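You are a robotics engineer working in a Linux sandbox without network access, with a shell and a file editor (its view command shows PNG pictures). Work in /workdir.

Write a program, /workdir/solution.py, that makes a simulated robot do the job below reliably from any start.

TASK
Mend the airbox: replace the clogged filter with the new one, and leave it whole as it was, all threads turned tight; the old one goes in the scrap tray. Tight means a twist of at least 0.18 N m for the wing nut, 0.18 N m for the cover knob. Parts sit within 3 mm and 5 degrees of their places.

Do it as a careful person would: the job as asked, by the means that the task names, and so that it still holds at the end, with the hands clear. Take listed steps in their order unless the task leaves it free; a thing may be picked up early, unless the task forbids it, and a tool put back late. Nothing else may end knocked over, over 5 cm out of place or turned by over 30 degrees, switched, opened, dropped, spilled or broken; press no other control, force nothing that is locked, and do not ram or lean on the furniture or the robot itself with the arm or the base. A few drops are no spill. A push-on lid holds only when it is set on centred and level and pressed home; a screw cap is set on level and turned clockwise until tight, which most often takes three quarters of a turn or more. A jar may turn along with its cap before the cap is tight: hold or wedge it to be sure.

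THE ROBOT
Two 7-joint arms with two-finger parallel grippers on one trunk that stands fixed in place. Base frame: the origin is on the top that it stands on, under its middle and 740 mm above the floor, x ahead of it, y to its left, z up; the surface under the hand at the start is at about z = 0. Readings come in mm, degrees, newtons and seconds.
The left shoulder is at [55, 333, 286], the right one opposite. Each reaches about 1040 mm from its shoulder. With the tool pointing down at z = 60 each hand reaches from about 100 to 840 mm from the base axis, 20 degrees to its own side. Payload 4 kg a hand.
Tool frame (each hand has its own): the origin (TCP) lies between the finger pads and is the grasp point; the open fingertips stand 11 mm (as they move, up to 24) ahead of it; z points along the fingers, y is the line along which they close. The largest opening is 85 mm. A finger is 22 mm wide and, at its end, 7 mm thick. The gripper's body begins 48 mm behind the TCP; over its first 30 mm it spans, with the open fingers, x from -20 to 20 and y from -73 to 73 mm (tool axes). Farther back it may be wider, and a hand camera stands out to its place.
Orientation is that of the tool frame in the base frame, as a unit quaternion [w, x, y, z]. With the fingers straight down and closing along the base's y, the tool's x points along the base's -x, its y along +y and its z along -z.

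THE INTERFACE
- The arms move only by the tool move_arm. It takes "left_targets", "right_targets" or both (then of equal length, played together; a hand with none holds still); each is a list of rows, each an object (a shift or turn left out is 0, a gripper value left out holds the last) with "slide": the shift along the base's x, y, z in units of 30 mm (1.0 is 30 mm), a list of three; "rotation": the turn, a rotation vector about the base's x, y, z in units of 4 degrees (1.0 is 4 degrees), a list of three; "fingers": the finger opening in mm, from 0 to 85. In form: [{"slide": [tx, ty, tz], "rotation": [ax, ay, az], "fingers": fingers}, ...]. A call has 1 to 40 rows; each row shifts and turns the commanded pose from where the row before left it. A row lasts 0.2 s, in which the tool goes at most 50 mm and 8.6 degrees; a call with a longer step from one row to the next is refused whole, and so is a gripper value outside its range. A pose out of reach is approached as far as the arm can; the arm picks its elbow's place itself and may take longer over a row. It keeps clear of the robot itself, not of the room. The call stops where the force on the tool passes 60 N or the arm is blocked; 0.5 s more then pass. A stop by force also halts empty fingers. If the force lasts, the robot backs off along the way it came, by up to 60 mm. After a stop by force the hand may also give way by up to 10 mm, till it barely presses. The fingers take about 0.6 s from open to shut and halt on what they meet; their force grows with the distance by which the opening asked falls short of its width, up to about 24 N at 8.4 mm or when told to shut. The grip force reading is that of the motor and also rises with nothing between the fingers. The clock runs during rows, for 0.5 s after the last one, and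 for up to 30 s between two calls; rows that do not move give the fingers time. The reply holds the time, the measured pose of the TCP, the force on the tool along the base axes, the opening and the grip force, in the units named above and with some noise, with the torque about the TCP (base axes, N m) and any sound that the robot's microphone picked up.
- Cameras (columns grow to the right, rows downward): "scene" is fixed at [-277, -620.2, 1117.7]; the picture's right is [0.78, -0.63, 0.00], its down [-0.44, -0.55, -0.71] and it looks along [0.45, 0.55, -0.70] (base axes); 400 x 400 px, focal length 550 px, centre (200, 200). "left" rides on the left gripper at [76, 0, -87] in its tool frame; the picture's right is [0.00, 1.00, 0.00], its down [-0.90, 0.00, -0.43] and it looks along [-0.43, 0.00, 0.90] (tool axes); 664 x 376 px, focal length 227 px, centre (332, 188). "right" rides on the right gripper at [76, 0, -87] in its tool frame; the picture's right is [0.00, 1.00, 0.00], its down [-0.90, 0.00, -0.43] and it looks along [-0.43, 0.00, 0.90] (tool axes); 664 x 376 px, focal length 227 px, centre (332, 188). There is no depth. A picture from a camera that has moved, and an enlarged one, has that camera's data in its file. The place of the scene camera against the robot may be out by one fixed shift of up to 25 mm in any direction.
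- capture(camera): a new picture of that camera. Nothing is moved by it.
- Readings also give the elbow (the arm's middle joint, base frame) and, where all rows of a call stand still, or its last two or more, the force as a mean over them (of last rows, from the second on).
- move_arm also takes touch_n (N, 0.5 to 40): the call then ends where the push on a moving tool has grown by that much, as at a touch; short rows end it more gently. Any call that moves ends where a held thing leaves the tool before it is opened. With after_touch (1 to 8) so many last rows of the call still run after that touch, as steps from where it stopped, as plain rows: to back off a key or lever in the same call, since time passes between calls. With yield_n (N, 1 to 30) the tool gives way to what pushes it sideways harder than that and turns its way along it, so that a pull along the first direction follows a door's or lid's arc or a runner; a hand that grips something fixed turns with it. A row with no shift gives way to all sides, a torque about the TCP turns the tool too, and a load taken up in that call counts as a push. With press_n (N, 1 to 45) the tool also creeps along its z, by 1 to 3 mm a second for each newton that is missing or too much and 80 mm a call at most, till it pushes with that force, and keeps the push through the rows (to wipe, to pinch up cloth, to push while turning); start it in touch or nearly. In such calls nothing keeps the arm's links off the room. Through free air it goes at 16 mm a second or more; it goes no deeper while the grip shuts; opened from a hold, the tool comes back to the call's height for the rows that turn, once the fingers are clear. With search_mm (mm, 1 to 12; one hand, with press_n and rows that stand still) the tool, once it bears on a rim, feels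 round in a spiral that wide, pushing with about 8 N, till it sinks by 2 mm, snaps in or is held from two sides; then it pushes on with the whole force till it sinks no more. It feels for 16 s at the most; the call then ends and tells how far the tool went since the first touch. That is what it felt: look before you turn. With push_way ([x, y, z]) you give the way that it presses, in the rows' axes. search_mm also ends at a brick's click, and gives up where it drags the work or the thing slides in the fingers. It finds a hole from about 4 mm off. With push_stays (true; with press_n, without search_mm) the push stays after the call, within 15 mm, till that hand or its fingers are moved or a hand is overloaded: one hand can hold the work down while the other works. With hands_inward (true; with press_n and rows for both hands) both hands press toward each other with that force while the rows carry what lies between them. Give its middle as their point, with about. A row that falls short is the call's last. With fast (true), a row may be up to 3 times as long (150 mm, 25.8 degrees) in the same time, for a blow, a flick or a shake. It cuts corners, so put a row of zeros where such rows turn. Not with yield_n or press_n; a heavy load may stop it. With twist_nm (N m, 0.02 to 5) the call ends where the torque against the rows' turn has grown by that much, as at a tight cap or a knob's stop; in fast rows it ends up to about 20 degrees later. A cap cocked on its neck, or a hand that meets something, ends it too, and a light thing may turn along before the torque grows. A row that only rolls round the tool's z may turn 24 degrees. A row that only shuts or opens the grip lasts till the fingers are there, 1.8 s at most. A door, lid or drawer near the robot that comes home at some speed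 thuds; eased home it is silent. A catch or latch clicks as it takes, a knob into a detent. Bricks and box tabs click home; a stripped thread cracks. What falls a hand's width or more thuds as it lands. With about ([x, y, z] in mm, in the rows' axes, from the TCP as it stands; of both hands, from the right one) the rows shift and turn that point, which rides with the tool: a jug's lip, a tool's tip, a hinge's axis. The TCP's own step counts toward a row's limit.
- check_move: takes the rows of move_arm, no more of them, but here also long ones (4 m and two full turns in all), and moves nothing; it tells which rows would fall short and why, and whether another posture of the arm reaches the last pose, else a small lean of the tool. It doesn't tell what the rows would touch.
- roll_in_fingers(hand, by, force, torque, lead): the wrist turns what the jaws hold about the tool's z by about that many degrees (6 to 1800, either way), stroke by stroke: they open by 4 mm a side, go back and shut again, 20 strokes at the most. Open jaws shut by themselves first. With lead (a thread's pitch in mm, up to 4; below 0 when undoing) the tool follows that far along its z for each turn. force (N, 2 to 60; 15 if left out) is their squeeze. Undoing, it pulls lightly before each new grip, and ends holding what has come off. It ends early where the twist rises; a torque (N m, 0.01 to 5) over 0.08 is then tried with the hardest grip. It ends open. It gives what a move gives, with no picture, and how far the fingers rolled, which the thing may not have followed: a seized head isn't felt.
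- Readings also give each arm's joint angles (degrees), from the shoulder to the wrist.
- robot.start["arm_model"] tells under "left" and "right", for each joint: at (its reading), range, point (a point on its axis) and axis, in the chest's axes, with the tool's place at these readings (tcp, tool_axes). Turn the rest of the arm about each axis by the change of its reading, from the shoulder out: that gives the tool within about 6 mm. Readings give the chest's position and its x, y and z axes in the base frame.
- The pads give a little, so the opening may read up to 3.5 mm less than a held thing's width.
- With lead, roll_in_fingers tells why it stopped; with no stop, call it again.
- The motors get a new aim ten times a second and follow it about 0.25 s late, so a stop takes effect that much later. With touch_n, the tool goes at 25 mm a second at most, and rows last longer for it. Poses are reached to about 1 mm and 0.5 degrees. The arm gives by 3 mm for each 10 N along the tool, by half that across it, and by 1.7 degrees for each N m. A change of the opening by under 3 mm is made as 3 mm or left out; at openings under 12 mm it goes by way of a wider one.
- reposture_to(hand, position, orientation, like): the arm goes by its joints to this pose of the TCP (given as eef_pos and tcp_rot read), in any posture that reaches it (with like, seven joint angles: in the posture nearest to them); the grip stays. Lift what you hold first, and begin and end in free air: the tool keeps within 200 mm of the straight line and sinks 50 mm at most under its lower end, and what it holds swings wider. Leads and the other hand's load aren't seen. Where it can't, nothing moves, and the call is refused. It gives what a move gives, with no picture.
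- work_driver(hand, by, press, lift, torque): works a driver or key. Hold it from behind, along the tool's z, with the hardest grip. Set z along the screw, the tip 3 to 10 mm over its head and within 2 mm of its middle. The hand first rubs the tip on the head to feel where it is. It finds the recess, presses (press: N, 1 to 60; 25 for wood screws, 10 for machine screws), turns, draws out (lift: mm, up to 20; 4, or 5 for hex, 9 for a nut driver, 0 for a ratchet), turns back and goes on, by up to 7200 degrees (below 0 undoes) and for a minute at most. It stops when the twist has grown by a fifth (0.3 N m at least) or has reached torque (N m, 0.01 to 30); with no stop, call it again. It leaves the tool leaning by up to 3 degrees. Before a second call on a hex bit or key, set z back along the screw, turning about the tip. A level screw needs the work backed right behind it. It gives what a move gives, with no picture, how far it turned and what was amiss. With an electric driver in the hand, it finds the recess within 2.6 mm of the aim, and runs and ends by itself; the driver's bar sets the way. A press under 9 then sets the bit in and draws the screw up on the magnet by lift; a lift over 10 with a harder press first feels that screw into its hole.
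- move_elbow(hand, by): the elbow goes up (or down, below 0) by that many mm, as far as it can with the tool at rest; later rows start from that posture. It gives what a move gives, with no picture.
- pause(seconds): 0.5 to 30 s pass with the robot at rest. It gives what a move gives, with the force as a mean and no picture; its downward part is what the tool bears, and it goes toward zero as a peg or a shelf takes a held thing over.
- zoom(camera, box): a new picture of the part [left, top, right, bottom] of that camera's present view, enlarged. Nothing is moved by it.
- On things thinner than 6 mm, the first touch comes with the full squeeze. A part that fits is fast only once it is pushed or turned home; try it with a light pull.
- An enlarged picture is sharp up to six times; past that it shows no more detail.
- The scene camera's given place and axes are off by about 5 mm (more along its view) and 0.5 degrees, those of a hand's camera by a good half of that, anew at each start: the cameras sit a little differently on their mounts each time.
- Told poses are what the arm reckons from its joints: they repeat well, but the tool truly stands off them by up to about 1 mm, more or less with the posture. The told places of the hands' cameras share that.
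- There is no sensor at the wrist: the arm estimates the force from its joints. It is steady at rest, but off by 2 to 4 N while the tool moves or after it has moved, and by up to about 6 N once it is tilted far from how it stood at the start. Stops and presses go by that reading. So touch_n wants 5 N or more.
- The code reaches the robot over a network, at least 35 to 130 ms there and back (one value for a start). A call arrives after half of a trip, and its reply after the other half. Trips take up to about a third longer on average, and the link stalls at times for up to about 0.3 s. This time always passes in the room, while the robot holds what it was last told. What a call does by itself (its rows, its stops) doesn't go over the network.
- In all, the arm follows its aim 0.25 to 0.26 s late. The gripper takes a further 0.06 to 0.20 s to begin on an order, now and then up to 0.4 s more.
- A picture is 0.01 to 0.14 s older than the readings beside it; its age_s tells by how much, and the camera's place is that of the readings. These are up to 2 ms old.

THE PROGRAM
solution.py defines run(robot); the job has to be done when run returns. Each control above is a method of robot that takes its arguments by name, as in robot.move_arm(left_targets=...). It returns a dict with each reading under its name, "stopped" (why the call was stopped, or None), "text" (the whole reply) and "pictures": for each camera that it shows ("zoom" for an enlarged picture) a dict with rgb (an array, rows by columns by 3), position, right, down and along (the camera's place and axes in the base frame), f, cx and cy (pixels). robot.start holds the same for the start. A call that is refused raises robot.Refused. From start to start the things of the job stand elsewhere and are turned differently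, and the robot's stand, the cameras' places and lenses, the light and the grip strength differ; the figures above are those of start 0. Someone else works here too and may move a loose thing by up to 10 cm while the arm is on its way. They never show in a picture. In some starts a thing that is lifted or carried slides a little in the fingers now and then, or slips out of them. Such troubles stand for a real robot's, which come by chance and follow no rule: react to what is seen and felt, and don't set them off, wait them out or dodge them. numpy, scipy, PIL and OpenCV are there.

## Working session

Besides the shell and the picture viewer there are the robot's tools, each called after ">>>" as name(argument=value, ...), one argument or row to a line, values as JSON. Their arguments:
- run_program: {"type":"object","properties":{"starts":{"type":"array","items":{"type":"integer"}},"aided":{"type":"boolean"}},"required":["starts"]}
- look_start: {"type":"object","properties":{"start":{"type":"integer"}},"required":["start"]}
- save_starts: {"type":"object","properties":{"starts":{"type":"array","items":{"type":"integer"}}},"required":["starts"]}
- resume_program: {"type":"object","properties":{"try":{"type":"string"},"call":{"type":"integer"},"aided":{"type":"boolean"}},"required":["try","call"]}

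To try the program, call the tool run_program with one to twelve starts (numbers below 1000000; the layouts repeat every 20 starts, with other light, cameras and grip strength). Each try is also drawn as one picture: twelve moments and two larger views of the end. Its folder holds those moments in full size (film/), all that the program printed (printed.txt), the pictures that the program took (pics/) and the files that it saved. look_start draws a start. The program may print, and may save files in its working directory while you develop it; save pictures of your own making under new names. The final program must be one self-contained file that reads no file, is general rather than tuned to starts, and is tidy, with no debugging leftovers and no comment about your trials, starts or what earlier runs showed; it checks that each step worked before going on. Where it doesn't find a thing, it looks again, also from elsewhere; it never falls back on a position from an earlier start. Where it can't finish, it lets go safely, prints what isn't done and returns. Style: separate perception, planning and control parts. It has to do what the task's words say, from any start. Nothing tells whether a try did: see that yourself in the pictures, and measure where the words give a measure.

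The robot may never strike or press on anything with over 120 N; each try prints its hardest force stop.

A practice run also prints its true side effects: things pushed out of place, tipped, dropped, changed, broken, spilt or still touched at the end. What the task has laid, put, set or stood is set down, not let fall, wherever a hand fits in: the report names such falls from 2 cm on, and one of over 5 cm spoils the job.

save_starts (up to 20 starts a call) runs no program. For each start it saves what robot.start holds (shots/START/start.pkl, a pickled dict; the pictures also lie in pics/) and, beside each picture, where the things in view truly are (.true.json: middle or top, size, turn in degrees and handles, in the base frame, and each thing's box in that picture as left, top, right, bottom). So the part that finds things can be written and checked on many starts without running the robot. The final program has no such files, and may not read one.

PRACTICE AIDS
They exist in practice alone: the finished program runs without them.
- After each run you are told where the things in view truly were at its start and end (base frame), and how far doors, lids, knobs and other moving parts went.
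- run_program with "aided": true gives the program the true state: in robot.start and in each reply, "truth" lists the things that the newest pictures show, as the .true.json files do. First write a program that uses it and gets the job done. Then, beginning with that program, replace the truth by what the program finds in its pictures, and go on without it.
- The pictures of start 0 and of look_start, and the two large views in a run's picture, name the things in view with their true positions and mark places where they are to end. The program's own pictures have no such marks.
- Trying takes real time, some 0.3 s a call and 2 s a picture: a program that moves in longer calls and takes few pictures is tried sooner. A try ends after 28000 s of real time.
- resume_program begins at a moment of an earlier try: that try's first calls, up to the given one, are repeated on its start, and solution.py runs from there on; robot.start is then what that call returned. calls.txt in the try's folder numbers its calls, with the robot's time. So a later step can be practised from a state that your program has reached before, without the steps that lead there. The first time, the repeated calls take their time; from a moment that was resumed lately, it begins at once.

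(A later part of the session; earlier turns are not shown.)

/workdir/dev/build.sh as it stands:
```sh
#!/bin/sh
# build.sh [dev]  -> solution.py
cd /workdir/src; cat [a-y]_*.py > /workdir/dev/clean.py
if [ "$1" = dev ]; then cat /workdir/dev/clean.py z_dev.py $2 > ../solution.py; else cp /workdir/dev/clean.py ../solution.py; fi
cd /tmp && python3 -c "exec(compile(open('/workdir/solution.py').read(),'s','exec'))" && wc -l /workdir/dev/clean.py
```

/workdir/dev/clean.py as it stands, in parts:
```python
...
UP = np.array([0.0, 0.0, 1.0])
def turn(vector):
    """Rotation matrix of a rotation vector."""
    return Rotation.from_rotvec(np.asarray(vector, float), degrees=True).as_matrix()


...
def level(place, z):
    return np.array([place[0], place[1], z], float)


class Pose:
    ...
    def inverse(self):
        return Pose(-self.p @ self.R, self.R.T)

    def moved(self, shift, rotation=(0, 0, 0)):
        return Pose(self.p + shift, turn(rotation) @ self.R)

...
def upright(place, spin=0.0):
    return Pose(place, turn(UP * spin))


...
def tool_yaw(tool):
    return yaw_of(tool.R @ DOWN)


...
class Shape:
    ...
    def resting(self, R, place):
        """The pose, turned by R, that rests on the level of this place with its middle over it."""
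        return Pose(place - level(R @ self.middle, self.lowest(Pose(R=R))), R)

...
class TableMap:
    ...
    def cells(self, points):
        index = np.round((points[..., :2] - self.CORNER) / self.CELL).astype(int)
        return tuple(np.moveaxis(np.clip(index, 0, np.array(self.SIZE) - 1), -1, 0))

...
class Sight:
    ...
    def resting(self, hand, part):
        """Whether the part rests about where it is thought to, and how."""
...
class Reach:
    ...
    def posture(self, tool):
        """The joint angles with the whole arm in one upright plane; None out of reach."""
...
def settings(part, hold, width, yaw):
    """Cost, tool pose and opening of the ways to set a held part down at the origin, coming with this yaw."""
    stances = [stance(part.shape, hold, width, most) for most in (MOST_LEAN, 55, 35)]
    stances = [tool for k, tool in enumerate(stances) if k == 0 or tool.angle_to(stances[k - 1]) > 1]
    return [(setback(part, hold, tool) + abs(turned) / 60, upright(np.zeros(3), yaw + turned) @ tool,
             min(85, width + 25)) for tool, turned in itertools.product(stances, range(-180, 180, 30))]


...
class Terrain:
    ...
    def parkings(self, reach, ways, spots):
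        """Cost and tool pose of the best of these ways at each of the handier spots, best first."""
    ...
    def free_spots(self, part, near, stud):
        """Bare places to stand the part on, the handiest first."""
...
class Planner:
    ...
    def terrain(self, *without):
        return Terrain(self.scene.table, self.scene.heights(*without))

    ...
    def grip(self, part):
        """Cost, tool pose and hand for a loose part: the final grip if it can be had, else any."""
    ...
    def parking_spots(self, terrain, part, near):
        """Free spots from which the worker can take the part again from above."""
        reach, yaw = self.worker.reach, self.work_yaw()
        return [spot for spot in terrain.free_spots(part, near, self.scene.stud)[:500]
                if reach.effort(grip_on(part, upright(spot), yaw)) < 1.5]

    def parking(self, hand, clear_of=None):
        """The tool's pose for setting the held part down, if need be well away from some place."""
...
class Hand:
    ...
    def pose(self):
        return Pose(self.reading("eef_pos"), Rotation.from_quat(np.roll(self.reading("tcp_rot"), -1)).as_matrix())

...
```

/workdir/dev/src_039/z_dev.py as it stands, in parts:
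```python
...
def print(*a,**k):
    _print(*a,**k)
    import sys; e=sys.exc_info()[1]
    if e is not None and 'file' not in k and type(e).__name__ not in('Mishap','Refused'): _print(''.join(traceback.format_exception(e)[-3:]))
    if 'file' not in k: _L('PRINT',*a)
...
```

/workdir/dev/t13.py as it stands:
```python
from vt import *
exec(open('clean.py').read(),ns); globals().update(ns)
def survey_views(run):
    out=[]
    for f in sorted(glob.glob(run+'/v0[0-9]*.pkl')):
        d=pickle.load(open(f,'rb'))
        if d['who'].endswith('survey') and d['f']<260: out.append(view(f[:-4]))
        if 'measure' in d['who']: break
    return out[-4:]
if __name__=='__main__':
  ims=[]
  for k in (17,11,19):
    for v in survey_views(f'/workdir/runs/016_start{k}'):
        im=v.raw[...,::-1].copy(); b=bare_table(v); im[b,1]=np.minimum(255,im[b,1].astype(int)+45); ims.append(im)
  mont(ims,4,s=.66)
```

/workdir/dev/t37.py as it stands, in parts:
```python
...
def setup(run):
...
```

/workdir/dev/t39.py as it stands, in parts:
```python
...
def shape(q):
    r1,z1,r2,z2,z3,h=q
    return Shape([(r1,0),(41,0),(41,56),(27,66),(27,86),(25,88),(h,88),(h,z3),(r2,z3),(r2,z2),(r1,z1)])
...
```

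View /workdir/start0/pics/000_scene.png

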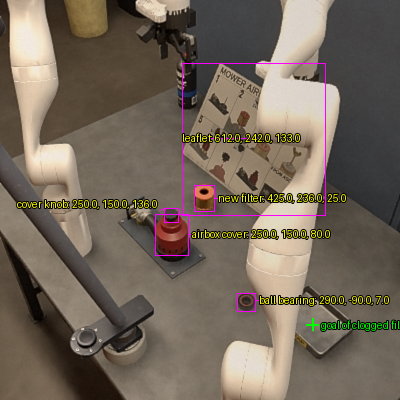

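```bash
cd /workdir; cat src/f_scene.py; cat src/z_dev.py | head -70; cat dev/t44.py; cat dev/lg.sh
```

```text
class Scene:
    """What is known of the table: its map, the stud's place, and where each part was last seen."""

    def __init__(self):
        self.parts = make_parts()
        self.knob, self.cover, self.nut, self.retainer, self.old, self.new, self.tray = self.parts
        self.table, self.stud = None, None

    def known(self):
        return [part for part in self.parts if part.pose and not part.lost]

    def over_stud(self, z, spin=0.0):
        return upright(level(self.stud, z), spin)

    def on_stud(self, pose):
        return apart(pose.p, self.stud) < 10.5 and pose.p[2] > 25 and pose.tilt < 35

    def is_fitted(self, part):
        """Whether the part sits squarely on its seat, or has begun on its thread."""
        highest = part.thread - 0.8 if part.pitch else part.seat + 1.5
        return apart(part.pose.p, self.stud) < 2.5 and part.pose.tilt < 4 and 25 < part.pose.p[2] < highest

    def is_aside(self, part):
        """Whether the part rests on the table, clear of the airbox and the tray."""
        taken = [self.stud] + [other.pose.p for other in self.known() if other is self.tray]
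        return part.foot <= 15 and all(apart(part.middle, place) >= 70 + part.shape.radius for place in taken)

    def rules_out(self, part, pose):
        """Whether a part at this pose would hover beside the stack, or have the stud run through it."""
        if part.shape.lowest(pose) > 80 and apart(pose(part.shape.middle), self.stud) > FILTER_SHAPE.radius:
            return True
        outline = cv2.convexHull(pose(part.shape.points)[:, :2].astype(np.float32))
        return pose.tilt > 35 and cv2.pointPolygonTest(outline, self.stud[:2].tolist(), True) > 4

    def in_tray(self, part):
        x, y, z = self.tray.pose.inverse()(part.middle)
        return abs(x) < 50 and abs(y) < 35 and z < 40

    def screens(self, part, place):
        """The bodies that may hide some of the part if its middle is at this place."""
        return [(STUD_SHAPE, Pose(self.stud))] + [
            (other.shape, other.pose) for other in self.known()
            if other is not part and other.middle[2] > place[2] and apart(other.middle, place) < 90]

    def heights(self, *without, strays=True):
        """The table's map with the stud on it, and all known parts but these."""
        table = self.table
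        heights = np.maximum(table.heights, table.stray_heights() * strays)
        heights[table.around(self.stud, 10)] = STUD_TOP
        for part in (part for part in self.known() if part not in without):
            points = part.pose(part.shape.points)
            corners = cv2.convexHull(np.column_stack(table.cells(points)[::-1]).astype(np.int32))
            stroke = 1 if part is self.tray else cv2.FILLED
            cells = cv2.drawContours(np.zeros(table.SIZE, np.uint8), [corners], 0, 1, stroke) > 0
            heights[cells] = np.maximum(heights[cells], points[:, 2].max())
        return heights

    def chart(self, views, shoulders):
        """Make the map from wide pictures in which the cover and the new filter have been spotted."""
        table = TableMap(views)
        self.tray.pose = find_tray(views, table, self.tray)
        missing = [part.name for part in (self.cover, self.new, self.tray) if part.pose is None]
        if missing:
            raise Mishap("found no " + " and no ".join(missing))
        if self.stud is None:
            self.stud = level(self.cover.middle, STUD_TOP)
            self.knob.pose = self.over_stud(self.knob.seat)
        for part in self.known():
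            if part.foot < 10:
                table.cap(table.around(part.middle, part.shape.radius + 20), TRAY_FLOOR * (part is self.tray))
        table.outline_airbox(self.stud)
        table.fill_hollows()
        table.outline_robot(shoulders)
        self.table = table


class Sight:
    """Brings the scene up to date from pictures that a hand takes from where it is."""

    def __init__(self, scene, worker):
        self.scene, self.worker = scene, worker

    @staticmethod
    def spot(hand, view, part, z):
        """Look more closely at what might be the part, standing at height z, in a wide picture."""
        shape = part.shape
        for place in likely_places(view, part, z + shape.middle[2], view.coloured(part.colour))[:8]:
            closer = hand.look(place, 1.5 * shape.bound + 15)
            merit, pose = fit_roughly(closer, part, upright(level(place, z)), 0.5 * shape.bound + 12)
            if merit > LEAST_MERIT:
                return upright(level(pose.p, z))
        return None

    def note_strays(self, hand):
        """Note what lies below the hand that was not there before."""
        table = self.scene.table
        known = cv2.dilate(self.scene.heights(hand.load, strays=False), disc(15 / table.CELL))
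        table.notice(hand.look(), table.around(hand.aim.p, 110), known, hand.pose(hand.load_points))

    def on_stud(self, part):
        """Whether the part sits on the stud, and how."""
        scene, shape = self.scene, part.shape
        heights = np.linspace(part.seat, part.thread, 3) if part.pitch else [part.seat]
        poses = [scene.over_stud(z, spin) for z in heights for spin in spins(part, 6)]
        view = self.worker.look(level(scene.stud, part.seat + shape.height * 0.7), shape.radius + 18)
        others = scene.screens(part, poses[0](shape.middle))
        pose = recognise(view, part, poses, 4, others)
        if pose and part.pitch and scene.on_stud(pose):
            pose = on_axis(view, part, pose, scene.stud, others)
        elif pose and abs(pose.p[2] - part.seat) < 2:
            pose = on_level(view, part, pose, part.seat, others)
        elif pose and abs(pose.p[2] - part.seat) > 8:
            pose = None
        part.pose, part.lost = pose or part.pose, pose is None
        return not part.lost

    def snagged(self, part):
        """Whether the part hangs on the stud above its seat, and how."""
        scene = self.scene
        middle = level(scene.stud, part.seat + 15) + part.shape.middle
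        view = self.worker.look(middle, part.shape.radius + 30)
        merit, pose = fit_snagged(view, part, scene.stud, scene.screens(part, middle))
        if merit > FAIR_MERIT and scene.on_stud(pose) and not part.is_doubtful(pose):
            part.pose, part.lost = pose, False
        return not part.lost

    def resting(self, hand, part):
        """Whether the part rests about where it is thought to, and how."""
        place = level(part.middle, part.foot if part.foot > 25 else 1.0)
        view, others = hand.look(part.middle, part.shape.bound + 22), self.scene.screens(part, part.middle)
        merit, pose = fit_resting(view, part, place, 18, others)
        part.lost = merit < LEAST_MERIT or self.scene.rules_out(part, pose)
        if part.lost:
            return False
        foot = part.shape.lowest(pose)
        floor = min((0.0, TRAY_FLOOR), key=lambda z: abs(z - foot))
        if abs(foot - floor) < 2:
            pose = on_level(view, part, pose, pose.p[2] + floor - foot, others)
        part.pose = pose
        self.scene.table.mark_strays(part.middle, part.shape.bound + 10, False)
        return True

    def in_hand(self, hand):
        """Measure how the held part sits in the fingers; tells where that puts it."""
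        part, tool = hand.load, hand.pose
        part.pose = expected = tool @ hand.hold
        turns = np.arange(-30, 31, 6) if part.shape.period else [0]
        view = hand.look(expected(part.shape.middle * 1.4), part.shape.radius + 20)
        others, pinch = [(STUD_SHAPE, Pose(self.scene.stud))], Pose(expected(UP * part.pinch))
        for pivots in ((0,), (-8, 8, -16, 16), (-24, 24, -32, 32)):
            swung = [pinch.moved(0, tool.R[:, 1] * a) @ pinch.inverse() @ expected for a in pivots]
            poses = [pose.moved(-UP * drop, pose.axis * a) for pose in swung for drop in (0, 5, 10, 15) for a in turns]
            pose = recognise(view, part, poses, 4, others, tilt=3)
            if pose:
                break
        if pose is None:
            raise Mishap("it is not to be seen in the fingers")
        if np.linalg.norm(np.cross(pose.axis, expected.axis)) < 0.025 and abs(pose.p[2] - expected.p[2]) < 1.2:
            straight = expected.moved(pose.p - expected.p, UP * wrap(pose.spin - expected.spin))
            pose = on_level(view, part, straight, expected.p[2], others)
        part.pose, hand.hold = pose, tool.inverse() @ pose
        return pose

    def tray_shift(self, hand):
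        """How far the tray, below the loaded hand, stands from where it was thought to."""
        tray, believed = self.scene.tray, self.scene.tray.pose
        poses = [believed.moved(0, UP * spin) for spin in (-6, -3, 0, 3, 6)]
        seen = recognise(hand.look(), tray, poses, 28, [(hand.load.shape, hand.pose @ hand.hold)])
        tray.pose = seen and upright(level(seen.p, 0), seen.spin)
        if seen is None:
            self.scene.table.mark_strays(believed.p, 150, True)
            raise Mishap("the tray is not where it was")
        return tray.pose.p - believed.p

    def scan(self, hand, part, last):
        """Merit and pose of the likeliest sight of a part that was lost at this last place."""
        scene, shape, view = self.scene, part.shape, hand.look()
        eye, middle, heights = view.camera.p, min(shape.middle[2], shape.radius), scene.heights(strays=False)

        def in_the_open(point):
            near_side = point + shape.radius * unit(level(eye - point, 0))
            return scene.table.in_sight(eye, np.array([point, near_side]), heights).any()

        places, covered = [], ~bare_table(view)     # glare may wash a colour out, so all that stands out is tried
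        masks = [view.coloured(part.colour), covered, bulges(view, covered, 1.6 * shape.bound)]
        for mask in masks[part.colour in (GREY, STEEL):]:
            patches = sorted(likely_places(view, part, middle, mask), key=lambda place: apart(place, last))
            places += [level(place, 1) for place in patches if in_the_open(level(place, shape.height + 12))
                       and all(apart(place, other) > 15 for other in places)][:8]
        if apart(eye, last) < 150:
            deck = max([other.deck for other in scene.known() if scene.on_stud(other.pose)] + [DISH_TOP - 5])
            places += [level(scene.stud, deck)] + scene.table.low_places(last)[:10]
        fits = [(0.0, None)]
        for place in places:
            centre = place + UP * middle
            if not view.shows(view.project(centre), 12) or view.behind_fingers(centre[None])[0]:
                continue
            closer = hand.look(centre, shape.bound + 44)
            merit, pose = fit_resting(closer, part, place, 40, scene.screens(part, centre))
            seen = pose and (place[2] > 25 or in_the_open(pose(shape.middle) + 20 * UP))
            if seen and not scene.rules_out(part, pose):
                fits.append((min(merit, FAIR_MERIT) if part.is_doubtful(pose) else merit, pose))
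            if fits[-1][0] > FAIR_MERIT:
                break
        return likeliest(fits)


# ---- development harness
import pickle, time, traceback, os
_log=open('log.txt','w',buffering=1); _n=[0]; _S={'truth':{}}
np.set_printoptions(precision=2,suppress=True,linewidth=250)
def _who():
    return '>'.join(f.name for f in traceback.extract_stack()[:-2] if f.name not in ('<module>','run','_run_code','_run_module_as_main','persist','follow','_w','send','_send'))
def _L(*a): print(*a,file=_log)
_send0=Hand.send
def _send(self,rows,**o):
    s=_send0(self,rows,**o); r=self.readings; _S['calls']=_S.get('calls',0)+1
    extra=[l for l in r['text'].split('\n') if not l.startswith(('left','right','chest','time_s'))]
    _L('#%d t%.0f'%(_S['calls'],r['time_s']),self.side[0],_who(),len(rows),self.pose.p,'yaw %.0f'%tool_yaw(self.pose),'w',self.width,'F',self.reading('contact_force'),'Mz',self.twist,'J',self.reading('joint angles').round(),'E',self.reading('elbow').round(),' | '.join(extra)[:170])
    return s
Hand.send=_send
class _Rob:
    def __init__(s,r): s.r=r; s.start=r.start; s.Refused=r.Refused
    def __getattr__(s,k):
        f=getattr(s.r,k)
        def g(**kw):
            rep=f(**kw)
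            if k in('zoom','capture'):
                _S['calls']=_S.get('calls',0)+1; _S['pic']=rep['pictures']['zoom' if k=='zoom' else kw['camera']]; _S['truth']={t['name']:t for t in rep.get('truth',[])}
            if k=='reposture_to':
                _S['calls']=_S.get('calls',0)+1; h=kw['hand']; _L('#%d t%.0f'%(_S['calls'],rep['time_s']),h[0],_who(),rep[h+'_eef_pos'],'J',rep[h+'_joint angles'],'like',np.round(kw['like']),' | '.join(l for l in rep['text'].split('\n') if not l.startswith(('left','right','chest','time_s'))))
            return rep
        return g
_look0=Hand.look
def _w(self,*a):
    v=_look0(self,*a); _n[0]+=1; v.id=_n[0]; v.raw=_S['pic']['rgb']; v.truth=_S['truth']
    d={k:x for k,x in _S['pic'].items() if k!='rgb'}; d.update(p=v.tool.p,R=v.tool.R,w=v.opening,grey=v.grey,mount=(self.mount.p,self.mount.R),truth=list(_S['truth'].values()),who=_who(),side=self.side)
    pickle.dump(d,open('v%03d.pkl'%v.id,'wb')); cv2.imwrite('v%03d.png'%v.id,np.ascontiguousarray(v.raw[...,::-1])); return v
Hand.look=_w
_TN={'cover':'airbox cover','retainer':'filter retainer'}
_ref0=refine
def refine(*a,**k):
    r=_ref0(*a,**k); _S.setdefault('met',[]).append(round(float(r[1]),2)); return r
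def _wrapfit(f):
    def _w(view,part,*a,**k):
        _S['met']=[]; t0=time.time(); res=f(view,part,*a,**k); t=view.truth.get(_TN.get(part.name,part.name))
        m,pose=res if isinstance(res,tuple) else (None,res)
        _L('   v%03d'%view.id,f.__name__,_who(),part.name,'met',_S['met'] if m is None else round(m,2),*(['NONE'] if pose is None else [pose(part.shape.middle) if m else pose.p,'tilt %.1f spin %.0f col %.2f'%(pose.tilt,pose.spin,colour_share(view,part.colour,pose(part.shape.bulk)))]),*(['T',t.get('centre'),t.get('foot_top_z'),t.get('yaw'),t.get('tilt')] if t else []),'%.1fs'%(time.time()-t0))
        pickle.dump(dict(part=part.name,pose=pose and (pose.p,pose.R)),open('r%03d.pkl'%view.id,'wb')); return res
    return _w
recognise,on_level,on_axis,fit_resting,fit_snagged,fit_roughly=map(_wrapfit,(recognise,on_level,on_axis,fit_resting,fit_snagged,fit_roughly))
_cal0=calibrate
def calibrate(*a):
    r=_cal0(*a); _L('CAL',r and (r[0].p,turn_vector(r[0].R),r[1].p,r[2].p,r[2].spin)); return r
_no0=TableMap.notice
def _notice(self,view,cells,known,load=()):
    _no0(self,view,cells,known,load); s=self.strays&cells
    pickle.dump(dict(cells=cells,known=known.astype(np.int16),load=load),open('n%03d.pkl'%view.id,'wb'))
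    _L('   v%03d'%view.id,'NOTICE',_who(),s.sum(),self.places[s].mean(0) if s.any() else '')
TableMap.notice=_notice
_print=print
def print(*a,**k):
    _print(*a,**k)
    import sys; e=sys.exc_info()[1]
    if e is not None and 'file' not in k and type(e).__name__ not in('Mishap','Refused'): _print(''.join(traceback.format_exception(e)[-3:]))
    if 'file' not in k: _L('PRINT',*a)
def run(robot):
    job=Job(_Rob(robot))
    try: job.run()
    finally:
        if job.scene.table: np.save('heights.npy',job.scene.table.heights)
from t37 import *
import sys
run='/workdir/runs/042_start57'; job=setup(run); sc=job.scene; pl=job.planner
L=open(run+'/log.txt').read()
for l in L.split('\n'):
    if 'release>fingers' in l and 'park' in l: print(l[:110])
#!/bin/sh
# lg.sh run from to
sed -n "$2,$3p" /workdir/runs/$1/log.txt | grep -v "scan.* met 0\.[0-2]\|on_level\|scan.* met 0.0\|NOTICE.* 0 $" | sed 's/ E \[[^]]*\]//; s/pick_up>//; s/take>make_handy>/mh>/; s/ Mz [^ ]* / /; s/col 0.* T/T/; s/col 1.00//; s/recover>//; s/>shift//; s/ \+/ /g; s/the force on the tool//; s/locate>inspect/li/; s/carry_aside/ca/' | if [ -z "$4" ]; then sed 's/ J \[[^]]*\]//; s/ F \[[^]]*\]//'; else cat; fi | cut -c1-${5:-150}
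```

```bash
cd /workdir; cat runs/042_start19/printed.txt | head -30; n=$(grep -n "DROP wing nut" runs/042_start19/log.txt | head -3); echo "$n"; m=$(grep -n ">drag" runs/042_start19/log.txt | head -1 | cut -d: -f1); dev/lg.sh 042_start19 $((m-6)) $((m+34)) F 200 | sed 's/ J \[[^]]*\]//'
```

```text
0 retainer OK [(391, -52, 0)] 46s ca 
1 wing nut OK [(333, 151, 0)] 97s dr ca 
  cover knob: the right arm did not get where it was sent
clearing the right hand: it is not to be seen in the fingers
2 cover knob OK [(286, 160, 179), (506, -146, 53)] 178s ca ca 
fetch retainer: it slipped out of the fingers
3 retainer OK [(382, -11, 0)] 130s ca ca 
  wing nut: it could not be got hold of from above
  wing nut: it could not be got hold of from above
  wing nut: it could not be got hold of from above
  wing nut: it could not be got hold of from above
  wing nut: it could not be got hold of from above
4 wing nut FAILED [(317, 220, 0), (318, 194, 118)] 4562s dr dr dr dr dr dr dr dr dr dr dr dr dr dr dr dr dr dr dr dr dr dr dr dr dr dr dr dr dr dr 
457:DROP wing nut [318.52 159.27  70.37] -30
838:DROP wing nut [313.58 220.57  99.1 ] 30
#420 t713 r li>travel>move 3 [288.5 151.7 164.7] yaw -180 w 46.4 F [ 1. 0.2 -2.4] 
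#422 t714 r li>travel>cross 2 [288.8 151.3 105.9] yaw -180 w 46.4 F [ 1.7 1.1 -1.1] 
 v081 fit_resting li>resting wing nut met 0.62 [333.68 151.86 9.01] tilt 0.0 spin 161 T [333.0, 153.0, 10.0] [0.0, 19.0] 161.0 0 0.5s
FOUND wing nut [333.64 151.87 9.5 ] tilt 0
#424 t716 r mh>drag>travel>cross 5 [307. 167.1 100.1] yaw 150 w 0.0 F [-0.2 -0.6 -1.8] 
#425 t721 r mh>drag 19 [331.6 153.4 53. ] yaw 150 w 0.0 F [-0.2 0.8 -2. ] 
#426 t722 r mh>drag>feel_down>rise 7 [331.6 154.3 36.6] yaw 150 w 0.0 F [ 0.4 1. -0.7] stopped in row 7 (right hand):  changed by as much as was asked; the commanded
#427 t723 r mh>drag>feel_down>rise 1 [331.8 154.4 36.4] yaw 150 w 0.0 F [0.2 1. 2. ] 
#428 t724 r mh>drag>feel_down>rise 1 [331.8 154.1 36.4] yaw 150 w 0.0 F [0.6 1.9 0.5] 
#429 t728 r mh>drag 16 [295.9 175. 37.1] yaw 150 w 0.0 F [ 7.4 -3.1 4.7] 
#430 t731 r mh>drag 4 [268.5 189.7 81.6] yaw 150 w 0.0 F [ 1.8 0.4 -3.1] 
#431 t732 r mh>li>travel>rise 1 [269.1 189. 104.9] yaw 150 w 0.0 F [ 0.2 0.6 -2.4] 
#432 t737 r mh>li>travel>cross 10 [269.8 189.1 111.8] yaw -150 w 46.4 F [ 0.9 0.1 -3.2] 
#433 t740 r mh>li>travel>cross 10 [270.7 190.1 118.5] yaw -89 w 46.4 F [-0.3 -0.1 -2. ] 
#434 t745 r mh>li>travel>cross 10 [271.8 189.4 125.5] yaw -30 w 46.4 F [ 1.7 -0.4 -3.4] 
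#436 t746 r mh>li>travel>cross 2 [272.8 189.8 68.5] yaw -30 w 46.4 F [ 0.8 -1.5 -1.8] 
#437 t747 r mh>li>travel>cross>move 1 [272.7 189.3 68.3] yaw -30 w 46.4 F [ 1.1 -1.2 -2.2] 
 v083 fit_resting mh>li>resting wing nut met 0.63 [300.61 169.38 9.6 ] tilt 0.0 spin 154 T [301.0, 170.0, 10.0] [0.0, 19.0] 154.0 0 0.5s
#439 t748 r mh>ca>grasp>travel>rise 1 [271.8 189.4 99.7] yaw -30 w 46.4 F [ 1.2 1.6 -2.2] 
#440 t750 r mh>ca>grasp>travel>cross 4 [301.6 170.6 99.1] yaw -26 w 46.4 F [ 0. 1.5 -2. ] 
#441 t751 r mh>ca>grasp>travel>move 1 [301.3 170.2 68. ] yaw -26 w 46.4 F [-0.3 1.1 -3.3] 
#442 t752 r mh>ca>grasp>move 1 [301.6 170. 67.7] yaw -26 w 46.4 F [-0.2 0.9 -3.5] 
#443 t754 r mh>ca>grasp>feel_down>rise 11 [301.7 170. 26.1] yaw -26 w 46.4 F [ 2.5 0. -2.3] 
#444 t756 r mh>ca>grasp>close>fingers 3 [301.8 170.1 26.4] yaw -26 w 14.8 F [ 2.6 -0.1 -2.3] 
#445 t757 r mh>ca>rise 3 [301.4 170.6 38.4] yaw -26 w 14.8 F [ 0.5 0. -5.4] 
 v084 recognise mh>ca>in_hand wing nut met [0.58, 0.58, 0.53] [300.71 171.24 11.88] tilt 0.3 spin 154 T [301.0, 171.0, 21.0] [12.0, 31.0] 154.0 0 0.3s
#447 t760 r mh>ca>park>travel>rise 4 [301.4 170. 124.5] yaw -26 w 14.8 F [ 0.5 0.8 -1.8] 
#448 t762 r mh>ca>park>travel>cross 7 [330.8 18.9 124. ] yaw -41 w 14.8 F [ 0.6 3. -3.8] 
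#449 t764 r mh>ca>park>travel>cross 7 [ 360.3 -130.5 124.1] yaw -56 w 14.8 F [ 1.1 1.4 -3.6] 
#450 t764 r mh>ca>park>travel>move 2 [ 360.1 -130.6 85.5] yaw -56 w 14.8 F [ 1.2 -0.7 -1.5] 
#452 t766 r mh>ca>park>set_down>rise 2 [ 360.4 -131.1 56. ] yaw -56 w 14.8 F [ 0.4 0.3 -0.9] 
 v086 recognise mh>ca>park>set_down>in_hand wing nut met [0.68, 0.69, 0.68] [ 360.06 -130.37 29.41] tilt 0.2 spin 124 T [360.0, -130.0, 39.0] [30.0, 49.0] 124.0 0 0.2s
#454 t768 r mh>ca>park>set_down>feel_down>rise 11 [ 359.9 -130.7 26.3] yaw -56 w 15.2 F [ 1.1 -0.7 -0.1] stopped in row 10 (right hand):  changed by as much as was a
#455 t769 r mh>ca>park>set_down>feel_down>rise 1 [ 360.3 -130.5 26.3] yaw -55 w 15.2 F [-0.9 -0.5 4.9] 
```

```bash
cd /workdir; cat dev/t37.py | head -40; for s in 57 5 18; do echo == $s; cat runs/042_start$s/printed.txt | cut -c1-160 | head -24; done
```

```text
from t13 import *
import os,re
start=pickle.load(open(sorted(glob.glob('/workdir/shots/*/start.pkl'))[0],'rb'))
class Rob: pass
def setup(run):
    r=Rob(); r.start=start; job=Job(r); sc=job.scene
    L=open(run+'/log.txt').read()
    t=TableMap([]); t.heights=np.load(run+'/heights.npy'); sc.table=t
    m=re.findall(r'^CAL .*',L,re.M)[-1]; c=eval(m[4:],{'array':np.array,'np':np})
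    sc.stud=level(c[3],STUD_TOP); sc.knob.pose=upright(c[3]); sc.cover.pose=upright(c[2])
    for p in (sc.nut,sc.retainer,sc.old): p.pose=sc.over_stud(p.seat)
    ms=re.findall(r'spot new filter met (?:\[[^]]*\]|\S+) \[([^]]*)\]',L)
    sc.new.pose=upright(level(np.array(ms[-1].split(),float),0))
    rot=abs(sc.stud[0]-283)<5
    sc.tray.pose=upright(np.array([99,-141,0.]),45) if rot else upright(level(sc.stud+[120,-380,0],0),90)
    for h in job.hands.values(): h.aim=REST[h.side]
    return job
def runs():
    out={}
    for run in sorted(glob.glob('/workdir/runs/03[0-3]_*')):
        if os.path.exists(run+'/heights.npy') and 'CAL (' in open(run+'/log.txt').read(): out.setdefault(int(run.split('start')[1])%20,[]).append(run)
    return out
def carry(job,part,hand,tool):
    hand.load,hand.hold,hand.span=part,tool.inverse()@part.pose,part.width
    hand.aim=tool.moved(UP*(12 if part.foot<10 else 144-part.foot)); hand.readings[hand.side+'_joint angles']=hand.reach.posture(hand.aim); hand.readings[hand.side+'_width']=part.width
    goal=job.planner.parking(hand); cost,z,aside=job.planner.route(job.planner.terrain(part),hand,goal)
    part.pose=goal@hand.hold; hand.load=None
    return '%s:%s(%.0f,%.0f) z%.0f c%.0f'%(part.name[:3] if part is not job.scene.knob else 'knob',hand.side[0],*part.pose.p[:2],z,cost)
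if __name__=='__main__':
  for k,rs in sorted(runs().items()):
    for run in (rs if k in(6,17) else rs[-1:]):
        job=setup(run); sc=job.scene; pl=job.planner
        c0=pl.final_grip(sc.new)[0]; out=[]
        if c0>=BLOCKED:
            c,tool,hand=pl.grip(sc.new); out.append(carry(job,sc.new,hand,tool))
        for p in (sc.knob,sc.cover,sc.nut,sc.retainer): out.append(carry(job,p,job.worker,grip_on(p,p.pose,pl.work_yaw())))
        print(k,'%.0f'%c0,' '.join(out),'then %.0f'%pl.final_grip(sc.new)[0])
== 57
take off the retainer: it slipped out of the fingers
fetch retainer: the hand met something on its way down
clearing the right hand: the hand met something on its way down
fetch retainer: it is nowhere to be seen
fetch retainer: it is nowhere to be seen
fetch retainer: it is nowhere to be seen
fetch retainer: it is nowhere to be seen
fetch retainer: it is nowhere to be seen
fetch retainer: it is nowhere to be seen
fetch retainer: it is nowhere to be seen
fetch retainer: it is nowhere to be seen
fetch retainer: it is nowhere to be seen
FAILED before 0
== 5
have the new filter at hand: it slipped out of the fingers
take off the wing nut: it slipped out of the fingers
  retainer: stopped in row 7 (left hand): the force on the tool passed its limit at 60 N (the readings are from after the stop)
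0 retainer OK [(315, 361, 0), (520, 50, 0)] 81s ca 
fetch wing nut: it slipped out of the fingers
  wing nut: it is out of reach
  wing nut: it is out of reach
  wing nut: it is out of reach
  wing nut: it is out of reach
  wing nut: it is out of reach
1 wing nut FAILED [(136, 371, 97), (167, 405, 97)] 570s ca dr dr 
== 18
  retainer: it slipped out of the fingers
0 retainer OK [(363, -51, 0), (362, -52, 0)] 97s ca ca 
1 wing nut OK [(381, -55, 0)] 90s dr ca 
2 cover knob OK [(386, -116, 53)] 232s dr dr ca 
  retainer: there is no free spot for it
  retainer: there is no free spot for it
  retainer: there is no free spot for it
  retainer: there is no free spot for it
  retainer: there is no free spot for it
3 retainer FAILED [(358, 3, 0), (358, 4, 0)] 237s ca 
```

```bash
cd /workdir; grep -n "PRINT\|DROP" runs/042_start57/log.txt | head -6; m=$(grep -n "PRINT fetch retainer: the hand met" runs/042_start57/log.txt | head -1 | cut -d: -f1); dev/lg.sh 042_start57 $((m-34)) $((m+22)) F 220 | sed 's/ F \[[^]]*\]//'
```

```text
356:PRINT take off the retainer: it slipped out of the fingers
389:PRINT fetch retainer: the hand met something on its way down
395:PRINT clearing the right hand: the hand met something on its way down
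480:PRINT fetch retainer: it is nowhere to be seen
546:PRINT fetch retainer: it is nowhere to be seen
619:PRINT fetch retainer: it is nowhere to be seen
#320 t542 r take_off>park>travel>cross 10 [ 456.6 -142.8 319.5] yaw -128 w 0.0 J [23. 18. -3. 82. 1. 80. 26.] heard: thud | stopped in row 8 (right hand): the held thing left the tool; the commanded pos
PRINT take off the retainer: it slipped out of the fingers
#321 t543 r let_go>withdraw>fingers 3 [ 456.8 -143. 319.3] yaw -128 w 46.4 J [23. 18. -3. 82. 1. 80. 26.] 
#322 t544 r let_go>withdraw>rise 1 [ 456.8 -143. 319.3] yaw -128 w 46.4 J [23. 18. -3. 82. 1. 80. 26.] 
#323 t545 l let_go>withdraw>fingers 3 [279.8 559.8 420.3] yaw -180 w 84.7 J [-3. -0. 44. 86. 0. 94. 47.] 
#324 t546 l let_go>withdraw>rise 1 [279.8 559.8 420.3] yaw -180 w 84.7 J [-3. -0. 44. 86. 0. 94. 47.] 
#325 t548 r take_off>locate>sightings>travel>cross 7 [ 455.7 -142.5 275.2] yaw -84 w 85.1 J [ 9. 18. -12. 92. -7. 68. 78.] 
#326 t549 r take_off>locate>sightings>travel>move 1 [ 455.5 -142.7 260. ] yaw -84 w 85.1 J [ 9. 19. -12. 94. -6. 65. 78.] 
 v063 fit_resting take_off>locate>sightings>scan retainer met 0.73 [ 404.86 -156.99 7.77] tilt 151.8 spin -117 T [404.0, -155.0, 6.0] [0.0, 11.0] -93.0 180 1.6s
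#329 t552 r take_off>li>travel>rise 1 [ 455.4 -142.8 275.6] yaw -84 w 85.1 J [ 9. 18. -12. 92. -6. 68. 78.] 
#330 t554 r take_off>li>travel>cross 12 [ 434.3 -157.3 275.3] yaw -164 w 42.0 J [26. 18. 2. 91. -1. 74. -7.] 
#331 t557 r take_off>li>travel>cross 11 [ 414.9 -170.5 275.8] yaw 123 w 42.0 J [ 24. 16. 14. 96. -18. 75. -61.] 
#332 t559 r take_off>li>travel>move 4 [ 414.2 -170.9 123.7] yaw 124 w 42.0 J [ 22. 28. 13. 110. -26. 51. -49.] 
#334 t560 r take_off>li>travel>cross 2 [ 414.3 -170.3 65.5] yaw 124 w 42.0 J [ 20. 35. 10. 113. -30. 42. -43.] 
 v065 fit_resting take_off>li>resting retainer met 0.71 [ 405.49 -155.7 5.26] tilt 179.8 spin 34 T [404.0, -155.0, 6.0] [0.0, 11.0] -93.0 180 1.2s
#336 t563 r fetch>li>travel>cross 5 [ 407.8 -182.2 124.6] yaw 93 w 42.0 J [ 12. 25. 12. 121. -45. 45. -51.] 
#338 t564 r fetch>li>travel>cross 2 [ 407.3 -182.7 65.4] yaw 93 w 42.0 J [ 8. 34. 7. 124. -54. 36. -40.] 
 v067 fit_resting fetch>li>resting retainer met 0.75 [ 405.15 -155.69 5.27] tilt 179.8 spin -162 T [404.0, -155.0, 6.0] [0.0, 11.0] -93.0 180 1.1s
#340 t567 r fetch>mh>ca>grasp>move 1 [ 406. -161.7 66.1] yaw 93 w 73.7 J [ 12. 33. 7. 124. -54. 35. -44.] 
#341 t570 r fetch>mh>ca>grasp>feel_down>rise 11 [ 405.7 -161.8 24.2] yaw 93 w 73.7 J [ 8. 40. 2. 124. -62. 29. -35.] 
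#342 t571 r fetch>mh>ca>grasp>close>fingers 3 [ 405.7 -161.7 24.5] yaw 93 w 51.7 J [ 8. 40. 2. 124. -62. 29. -35.] 
#343 t573 r fetch>mh>ca>rise 3 [ 405.6 -161.8 36.2] yaw 94 w 51.7 J [ 10. 38. 4. 124. -60. 30. -38.] 
 v068 recognise fetch>mh>ca>in_hand retainer met [0.62, 0.62, 0.07] [ 405.73 -155.3 22.15] tilt 179.5 spin -10 T [404.0, -155.0, 17.0] [12.0, 23.0] -93.0 179 0.1s
#345 t578 r fetch>mh>ca>park>travel>rise 13 [ 406. -162.3 305.9] yaw 93 w 51.7 J [ 21. 8. 16. 103. -28. 71. -82.] 
#346 t580 r fetch>mh>ca>park>travel>cross 8 [ 409.5 -174. 305.9] yaw 124 w 51.7 J [ 38. 10. 9. 96. 6. 73. -87.] 
#347 t583 r fetch>mh>ca>park>travel>cross 8 [ 410. -174.6 305.9] yaw 124 w 51.7 J [ 71. 32. 10. 105. 52. 90. -141.] 
#348 t586 r fetch>mh>ca>park>travel>feel_down>rise 36 [ 409.5 -174.3 256.8] yaw 123 w 51.7 J [ 71. 37. 10. 107. 51. 85. -146.] stopped in row 15 (right hand):  changed by as much as was asked; the command
#349 t587 r fetch>mh>ca>park>travel>feel_down>rise 1 [ 409.8 -174.3 256. ] yaw 123 w 51.7 J [ 71. 37. 10. 107. 51. 85. -147.] 
#350 t588 r fetch>mh>ca>park>travel>feel_down>rise 1 [ 409.8 -174.3 256.3] yaw 123 w 51.7 J [ 71. 37. 10. 107. 51. 85. -146.] 
PRINT fetch retainer: the hand met something on its way down
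#351 t591 r let_go>unload>park>travel>rise 3 [ 409.7 -174. 304.3] yaw 123 w 51.7 J [ 72. 32. 10. 105. 51. 90. -141.] 
#352 t592 r let_go>unload>park>travel>cross 1 [ 409.7 -174.2 304. ] yaw 123 w 51.7 J [ 72. 32. 10. 105. 51. 90. -141.] 
#353 t595 r let_go>unload>park>travel>feel_down>rise 36 [ 409.6 -174.8 257.2] yaw 124 w 51.7 J [ 71. 37. 10. 107. 51. 85. -146.] stopped in row 14 (right hand):  changed by as much as was asked; the comma
#354 t596 r let_go>unload>park>travel>feel_down>rise 1 [ 409.6 -174.6 256.6] yaw 123 w 51.7 J [ 71. 37. 10. 107. 51. 85. -146.] 
#355 t597 r let_go>unload>park>travel>feel_down>rise 1 [ 409.5 -174.6 257.1] yaw 123 w 51.7 J [ 71. 37. 10. 107. 51. 85. -146.] 
PRINT clearing the right hand: the hand met something on its way down
#356 t598 r let_go>withdraw>feel_down>rise 36 [ 409.4 -174.3 256.6] yaw 123 w 51.7 J [ 71. 37. 10. 107. 51. 85. -146.] stopped in row 2 (right hand):  changed by as much as was asked; the commanded pose n
#357 t598 r let_go>withdraw>feel_down>rise 1 [ 409.4 -174.3 256.3] yaw 123 w 51.7 J [ 71. 37. 10. 107. 51. 85. -146.] 
#358 t599 r let_go>withdraw>feel_down>rise 1 [ 409.4 -174.3 256.7] yaw 124 w 51.7 J [ 71. 37. 10. 107. 51. 85. -146.] 
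#359 t601 r let_go>withdraw>release>fingers 3 [ 409.3 -174.3 256.6] yaw 124 w 68.4 J [ 71. 37. 10. 107. 51. 85. -146.] heard: thud, thud, thud
#360 t602 r let_go>withdraw>fingers 3 [ 409.3 -174.3 256.6] yaw 123 w 76.3 J [ 71. 37. 10. 107. 51. 85. -146.] heard: thud
#361 t603 r let_go>withdraw>rise 1 [ 409.3 -174.3 256.6] yaw 123 w 76.3 J [ 71. 37. 10. 107. 51. 85. -146.] 
#362 t604 l let_go>withdraw>fingers 3 [279.8 559.7 420.3] yaw -180 w 84.7 J [-3. -0. 44. 86. 0. 94. 47.] 
#363 t605 l let_go>withdraw>rise 1 [279.8 559.7 420.3] yaw -180 w 84.7 J [-3. -0. 44. 86. 0. 94. 47.] 
#364 t606 r fetch>li>travel>rise 2 [ 409.4 -174.2 305. ] yaw 124 w 76.3 J [ 72. 32. 11. 105. 51. 90. -140.] 
#365 t609 r fetch>li>travel>cross 11 [ 410.9 -175. 309.7] yaw 139 w 42.5 J [ 31. 11. 9. 94. -2. 75. -63.] 
#366 t612 r fetch>li>travel>cross 10 [ 416. -183. 332.4] yaw -144 w 42.5 J [22. 10. 0. 90. 0. 79. 13.] 
#367 t614 r fetch>li>travel>cross 10 [ 420.7 -189.5 355.5] yaw -68 w 42.5 J [14. 10. -9. 86. 2. 84. 89.] 
#369 t615 r fetch>li>travel>cross 2 [ 420.2 -189.4 297.2] yaw -68 w 42.5 J [14. 12. -9. 95. 2. 73. 89.] 
 v070 fit_resting fetch>li>resting retainer met 0.06 [ 420.34 -206.98 231.56] tilt 0.0 spin 7 col 0.82 0.8s
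#371 t618 r fetch>locate>sightings>travel>cross 4 [ 417.9 -185.1 261. ] yaw -87 w 85.1 J [ 9. 12. -6. 103. -10. 64. 82.] 
```

```bash
cd /workdir; dev/build.sh >/dev/null; head -12 dev/t13.py; cat > dev/t45.py <<'E'
from t37 import *
import sys,time
run='/workdir/runs/042_start57'; job=setup(run); sc=job.scene; pl=job.planner
print(sc.stud, sc.tray.pose.p)
for p,xy in((sc.new,(219,70)),(sc.knob,(440,190)),(sc.cover,(220,-50)),(sc.nut,(200,290))): p.pose=upright(level(np.array(xy+(0,),float),0))
part=sc.retainer; part.pose=part.shape.resting(turn(np.array([180.,0,0])),np.array([405,-155.7,0]))
for h in job.hands.values(): h.readings[h.side+'_joint angles']=h.reach.posture(h.aim)
t0=time.time(); c,tool,hand=pl.grip(part); print('grip',c,tool.p,tool.tilt,tool_yaw(tool),hand.side,time.time()-t0)
hand.load,hand.hold,hand.span=part,tool.inverse()@part.pose,52
hand.aim=tool.moved(UP*12); hand.readings[hand.side+'_joint angles']=hand.reach.posture(hand.aim); hand.readings[hand.side+'_width']=52
ter=pl.terrain(part); spots=pl.parking_spots(ter,part,hand.aim.p); print(len(spots),len(ter.free_spots(part,hand.aim.p,sc.stud)))
ways=settings(part,hand.hold,hand.span,tool_yaw(hand.aim))
for w in ways[::12]: print('way',w[0],w[1].tilt,(w[1]@hand.hold).tilt)
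for w in ways[:12]:
    o=ter.parkings(hand.reach,[w],spots)
    print(round(tool_yaw(w[1])),[(round(c),t.p[:2].round()) for c,t in o[:2]])
g=pl.parking(hand); print('parking',g.p,g.tilt,tool_yaw(g))
H=ter.heights; im=cv2.applyColorMap(np.clip(H,0,255).astype(np.uint8),cv2.COLORMAP_JET)
for s in spots: im[sc.table.cells(s[None])]=255
im=cv2.resize(im[::-1,::-1],None,fx=3,fy=3,interpolation=0); cv2.imwrite('/workdir/dev/o.png',im); print(sc.table.places[0,0],sc.table.places[-1,-1])
E
cd dev; python3 t45.py
```

```text
from vt import *
exec(open('clean.py').read(),ns); globals().update(ns)
def survey_views(run):
    out=[]
    for f in sorted(glob.glob(run+'/v0[0-9]*.pkl')):
        d=pickle.load(open(f,'rb'))
        if d['who'].endswith('survey') and d['f']<260: out.append(view(f[:-4]))
        if 'measure' in d['who']: break
    return out[-4:]
if __name__=='__main__':
  ims=[]
  for k in (17,11,19):
[284.06 212.04 134.  ] [  99. -141.    0.]
grip 72.76998115764343 [ 398.9786853  -145.27077701   22.91413895] 137.00000000000003 -59.999999999999986 right 0.14245915412902832
40 539
way 9.825896885069817 110.57142857142857 67.57142857142857
way 25.960493827160494 125.00000000000001 82.0
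way 38.404938271604934 145.00000000000003 102.00000000000003
120 [(76, array([ 470., -152.])), (76, array([ 430., -172.]))]
150 [(76, array([ 362., -200.])), (135, array([ 462., -160.]))]
-180 [(75, array([359., 150.])), (135, array([339., 130.]))]
-150 [(16, array([ 582., -120.])), (74, array([362., 140.]))]
-120 [(134, array([ 510., -168.])), (134, array([ 550., -148.]))]
-90 [(133, array([ 480., -191.])), (133, array([ 440., -211.]))]
-60 [(73, array([370., 112.])), (133, array([390., 132.]))]
-30 [(135, array([378., 120.])), (135, array([ 298., -140.]))]
0 [(78, array([ 301., -130.])), (139, array([ 321., -150.]))]
30 []
60 [(141, array([ 350., -172.]))]
90 [(78, array([ 340., -169.])), (137, array([ 400., -189.]))]
parking [ 527.41682859 -157.2648974    40.15143907] 145.00000000000003 -150.0
[-100. -750.] [845. 745.]
```

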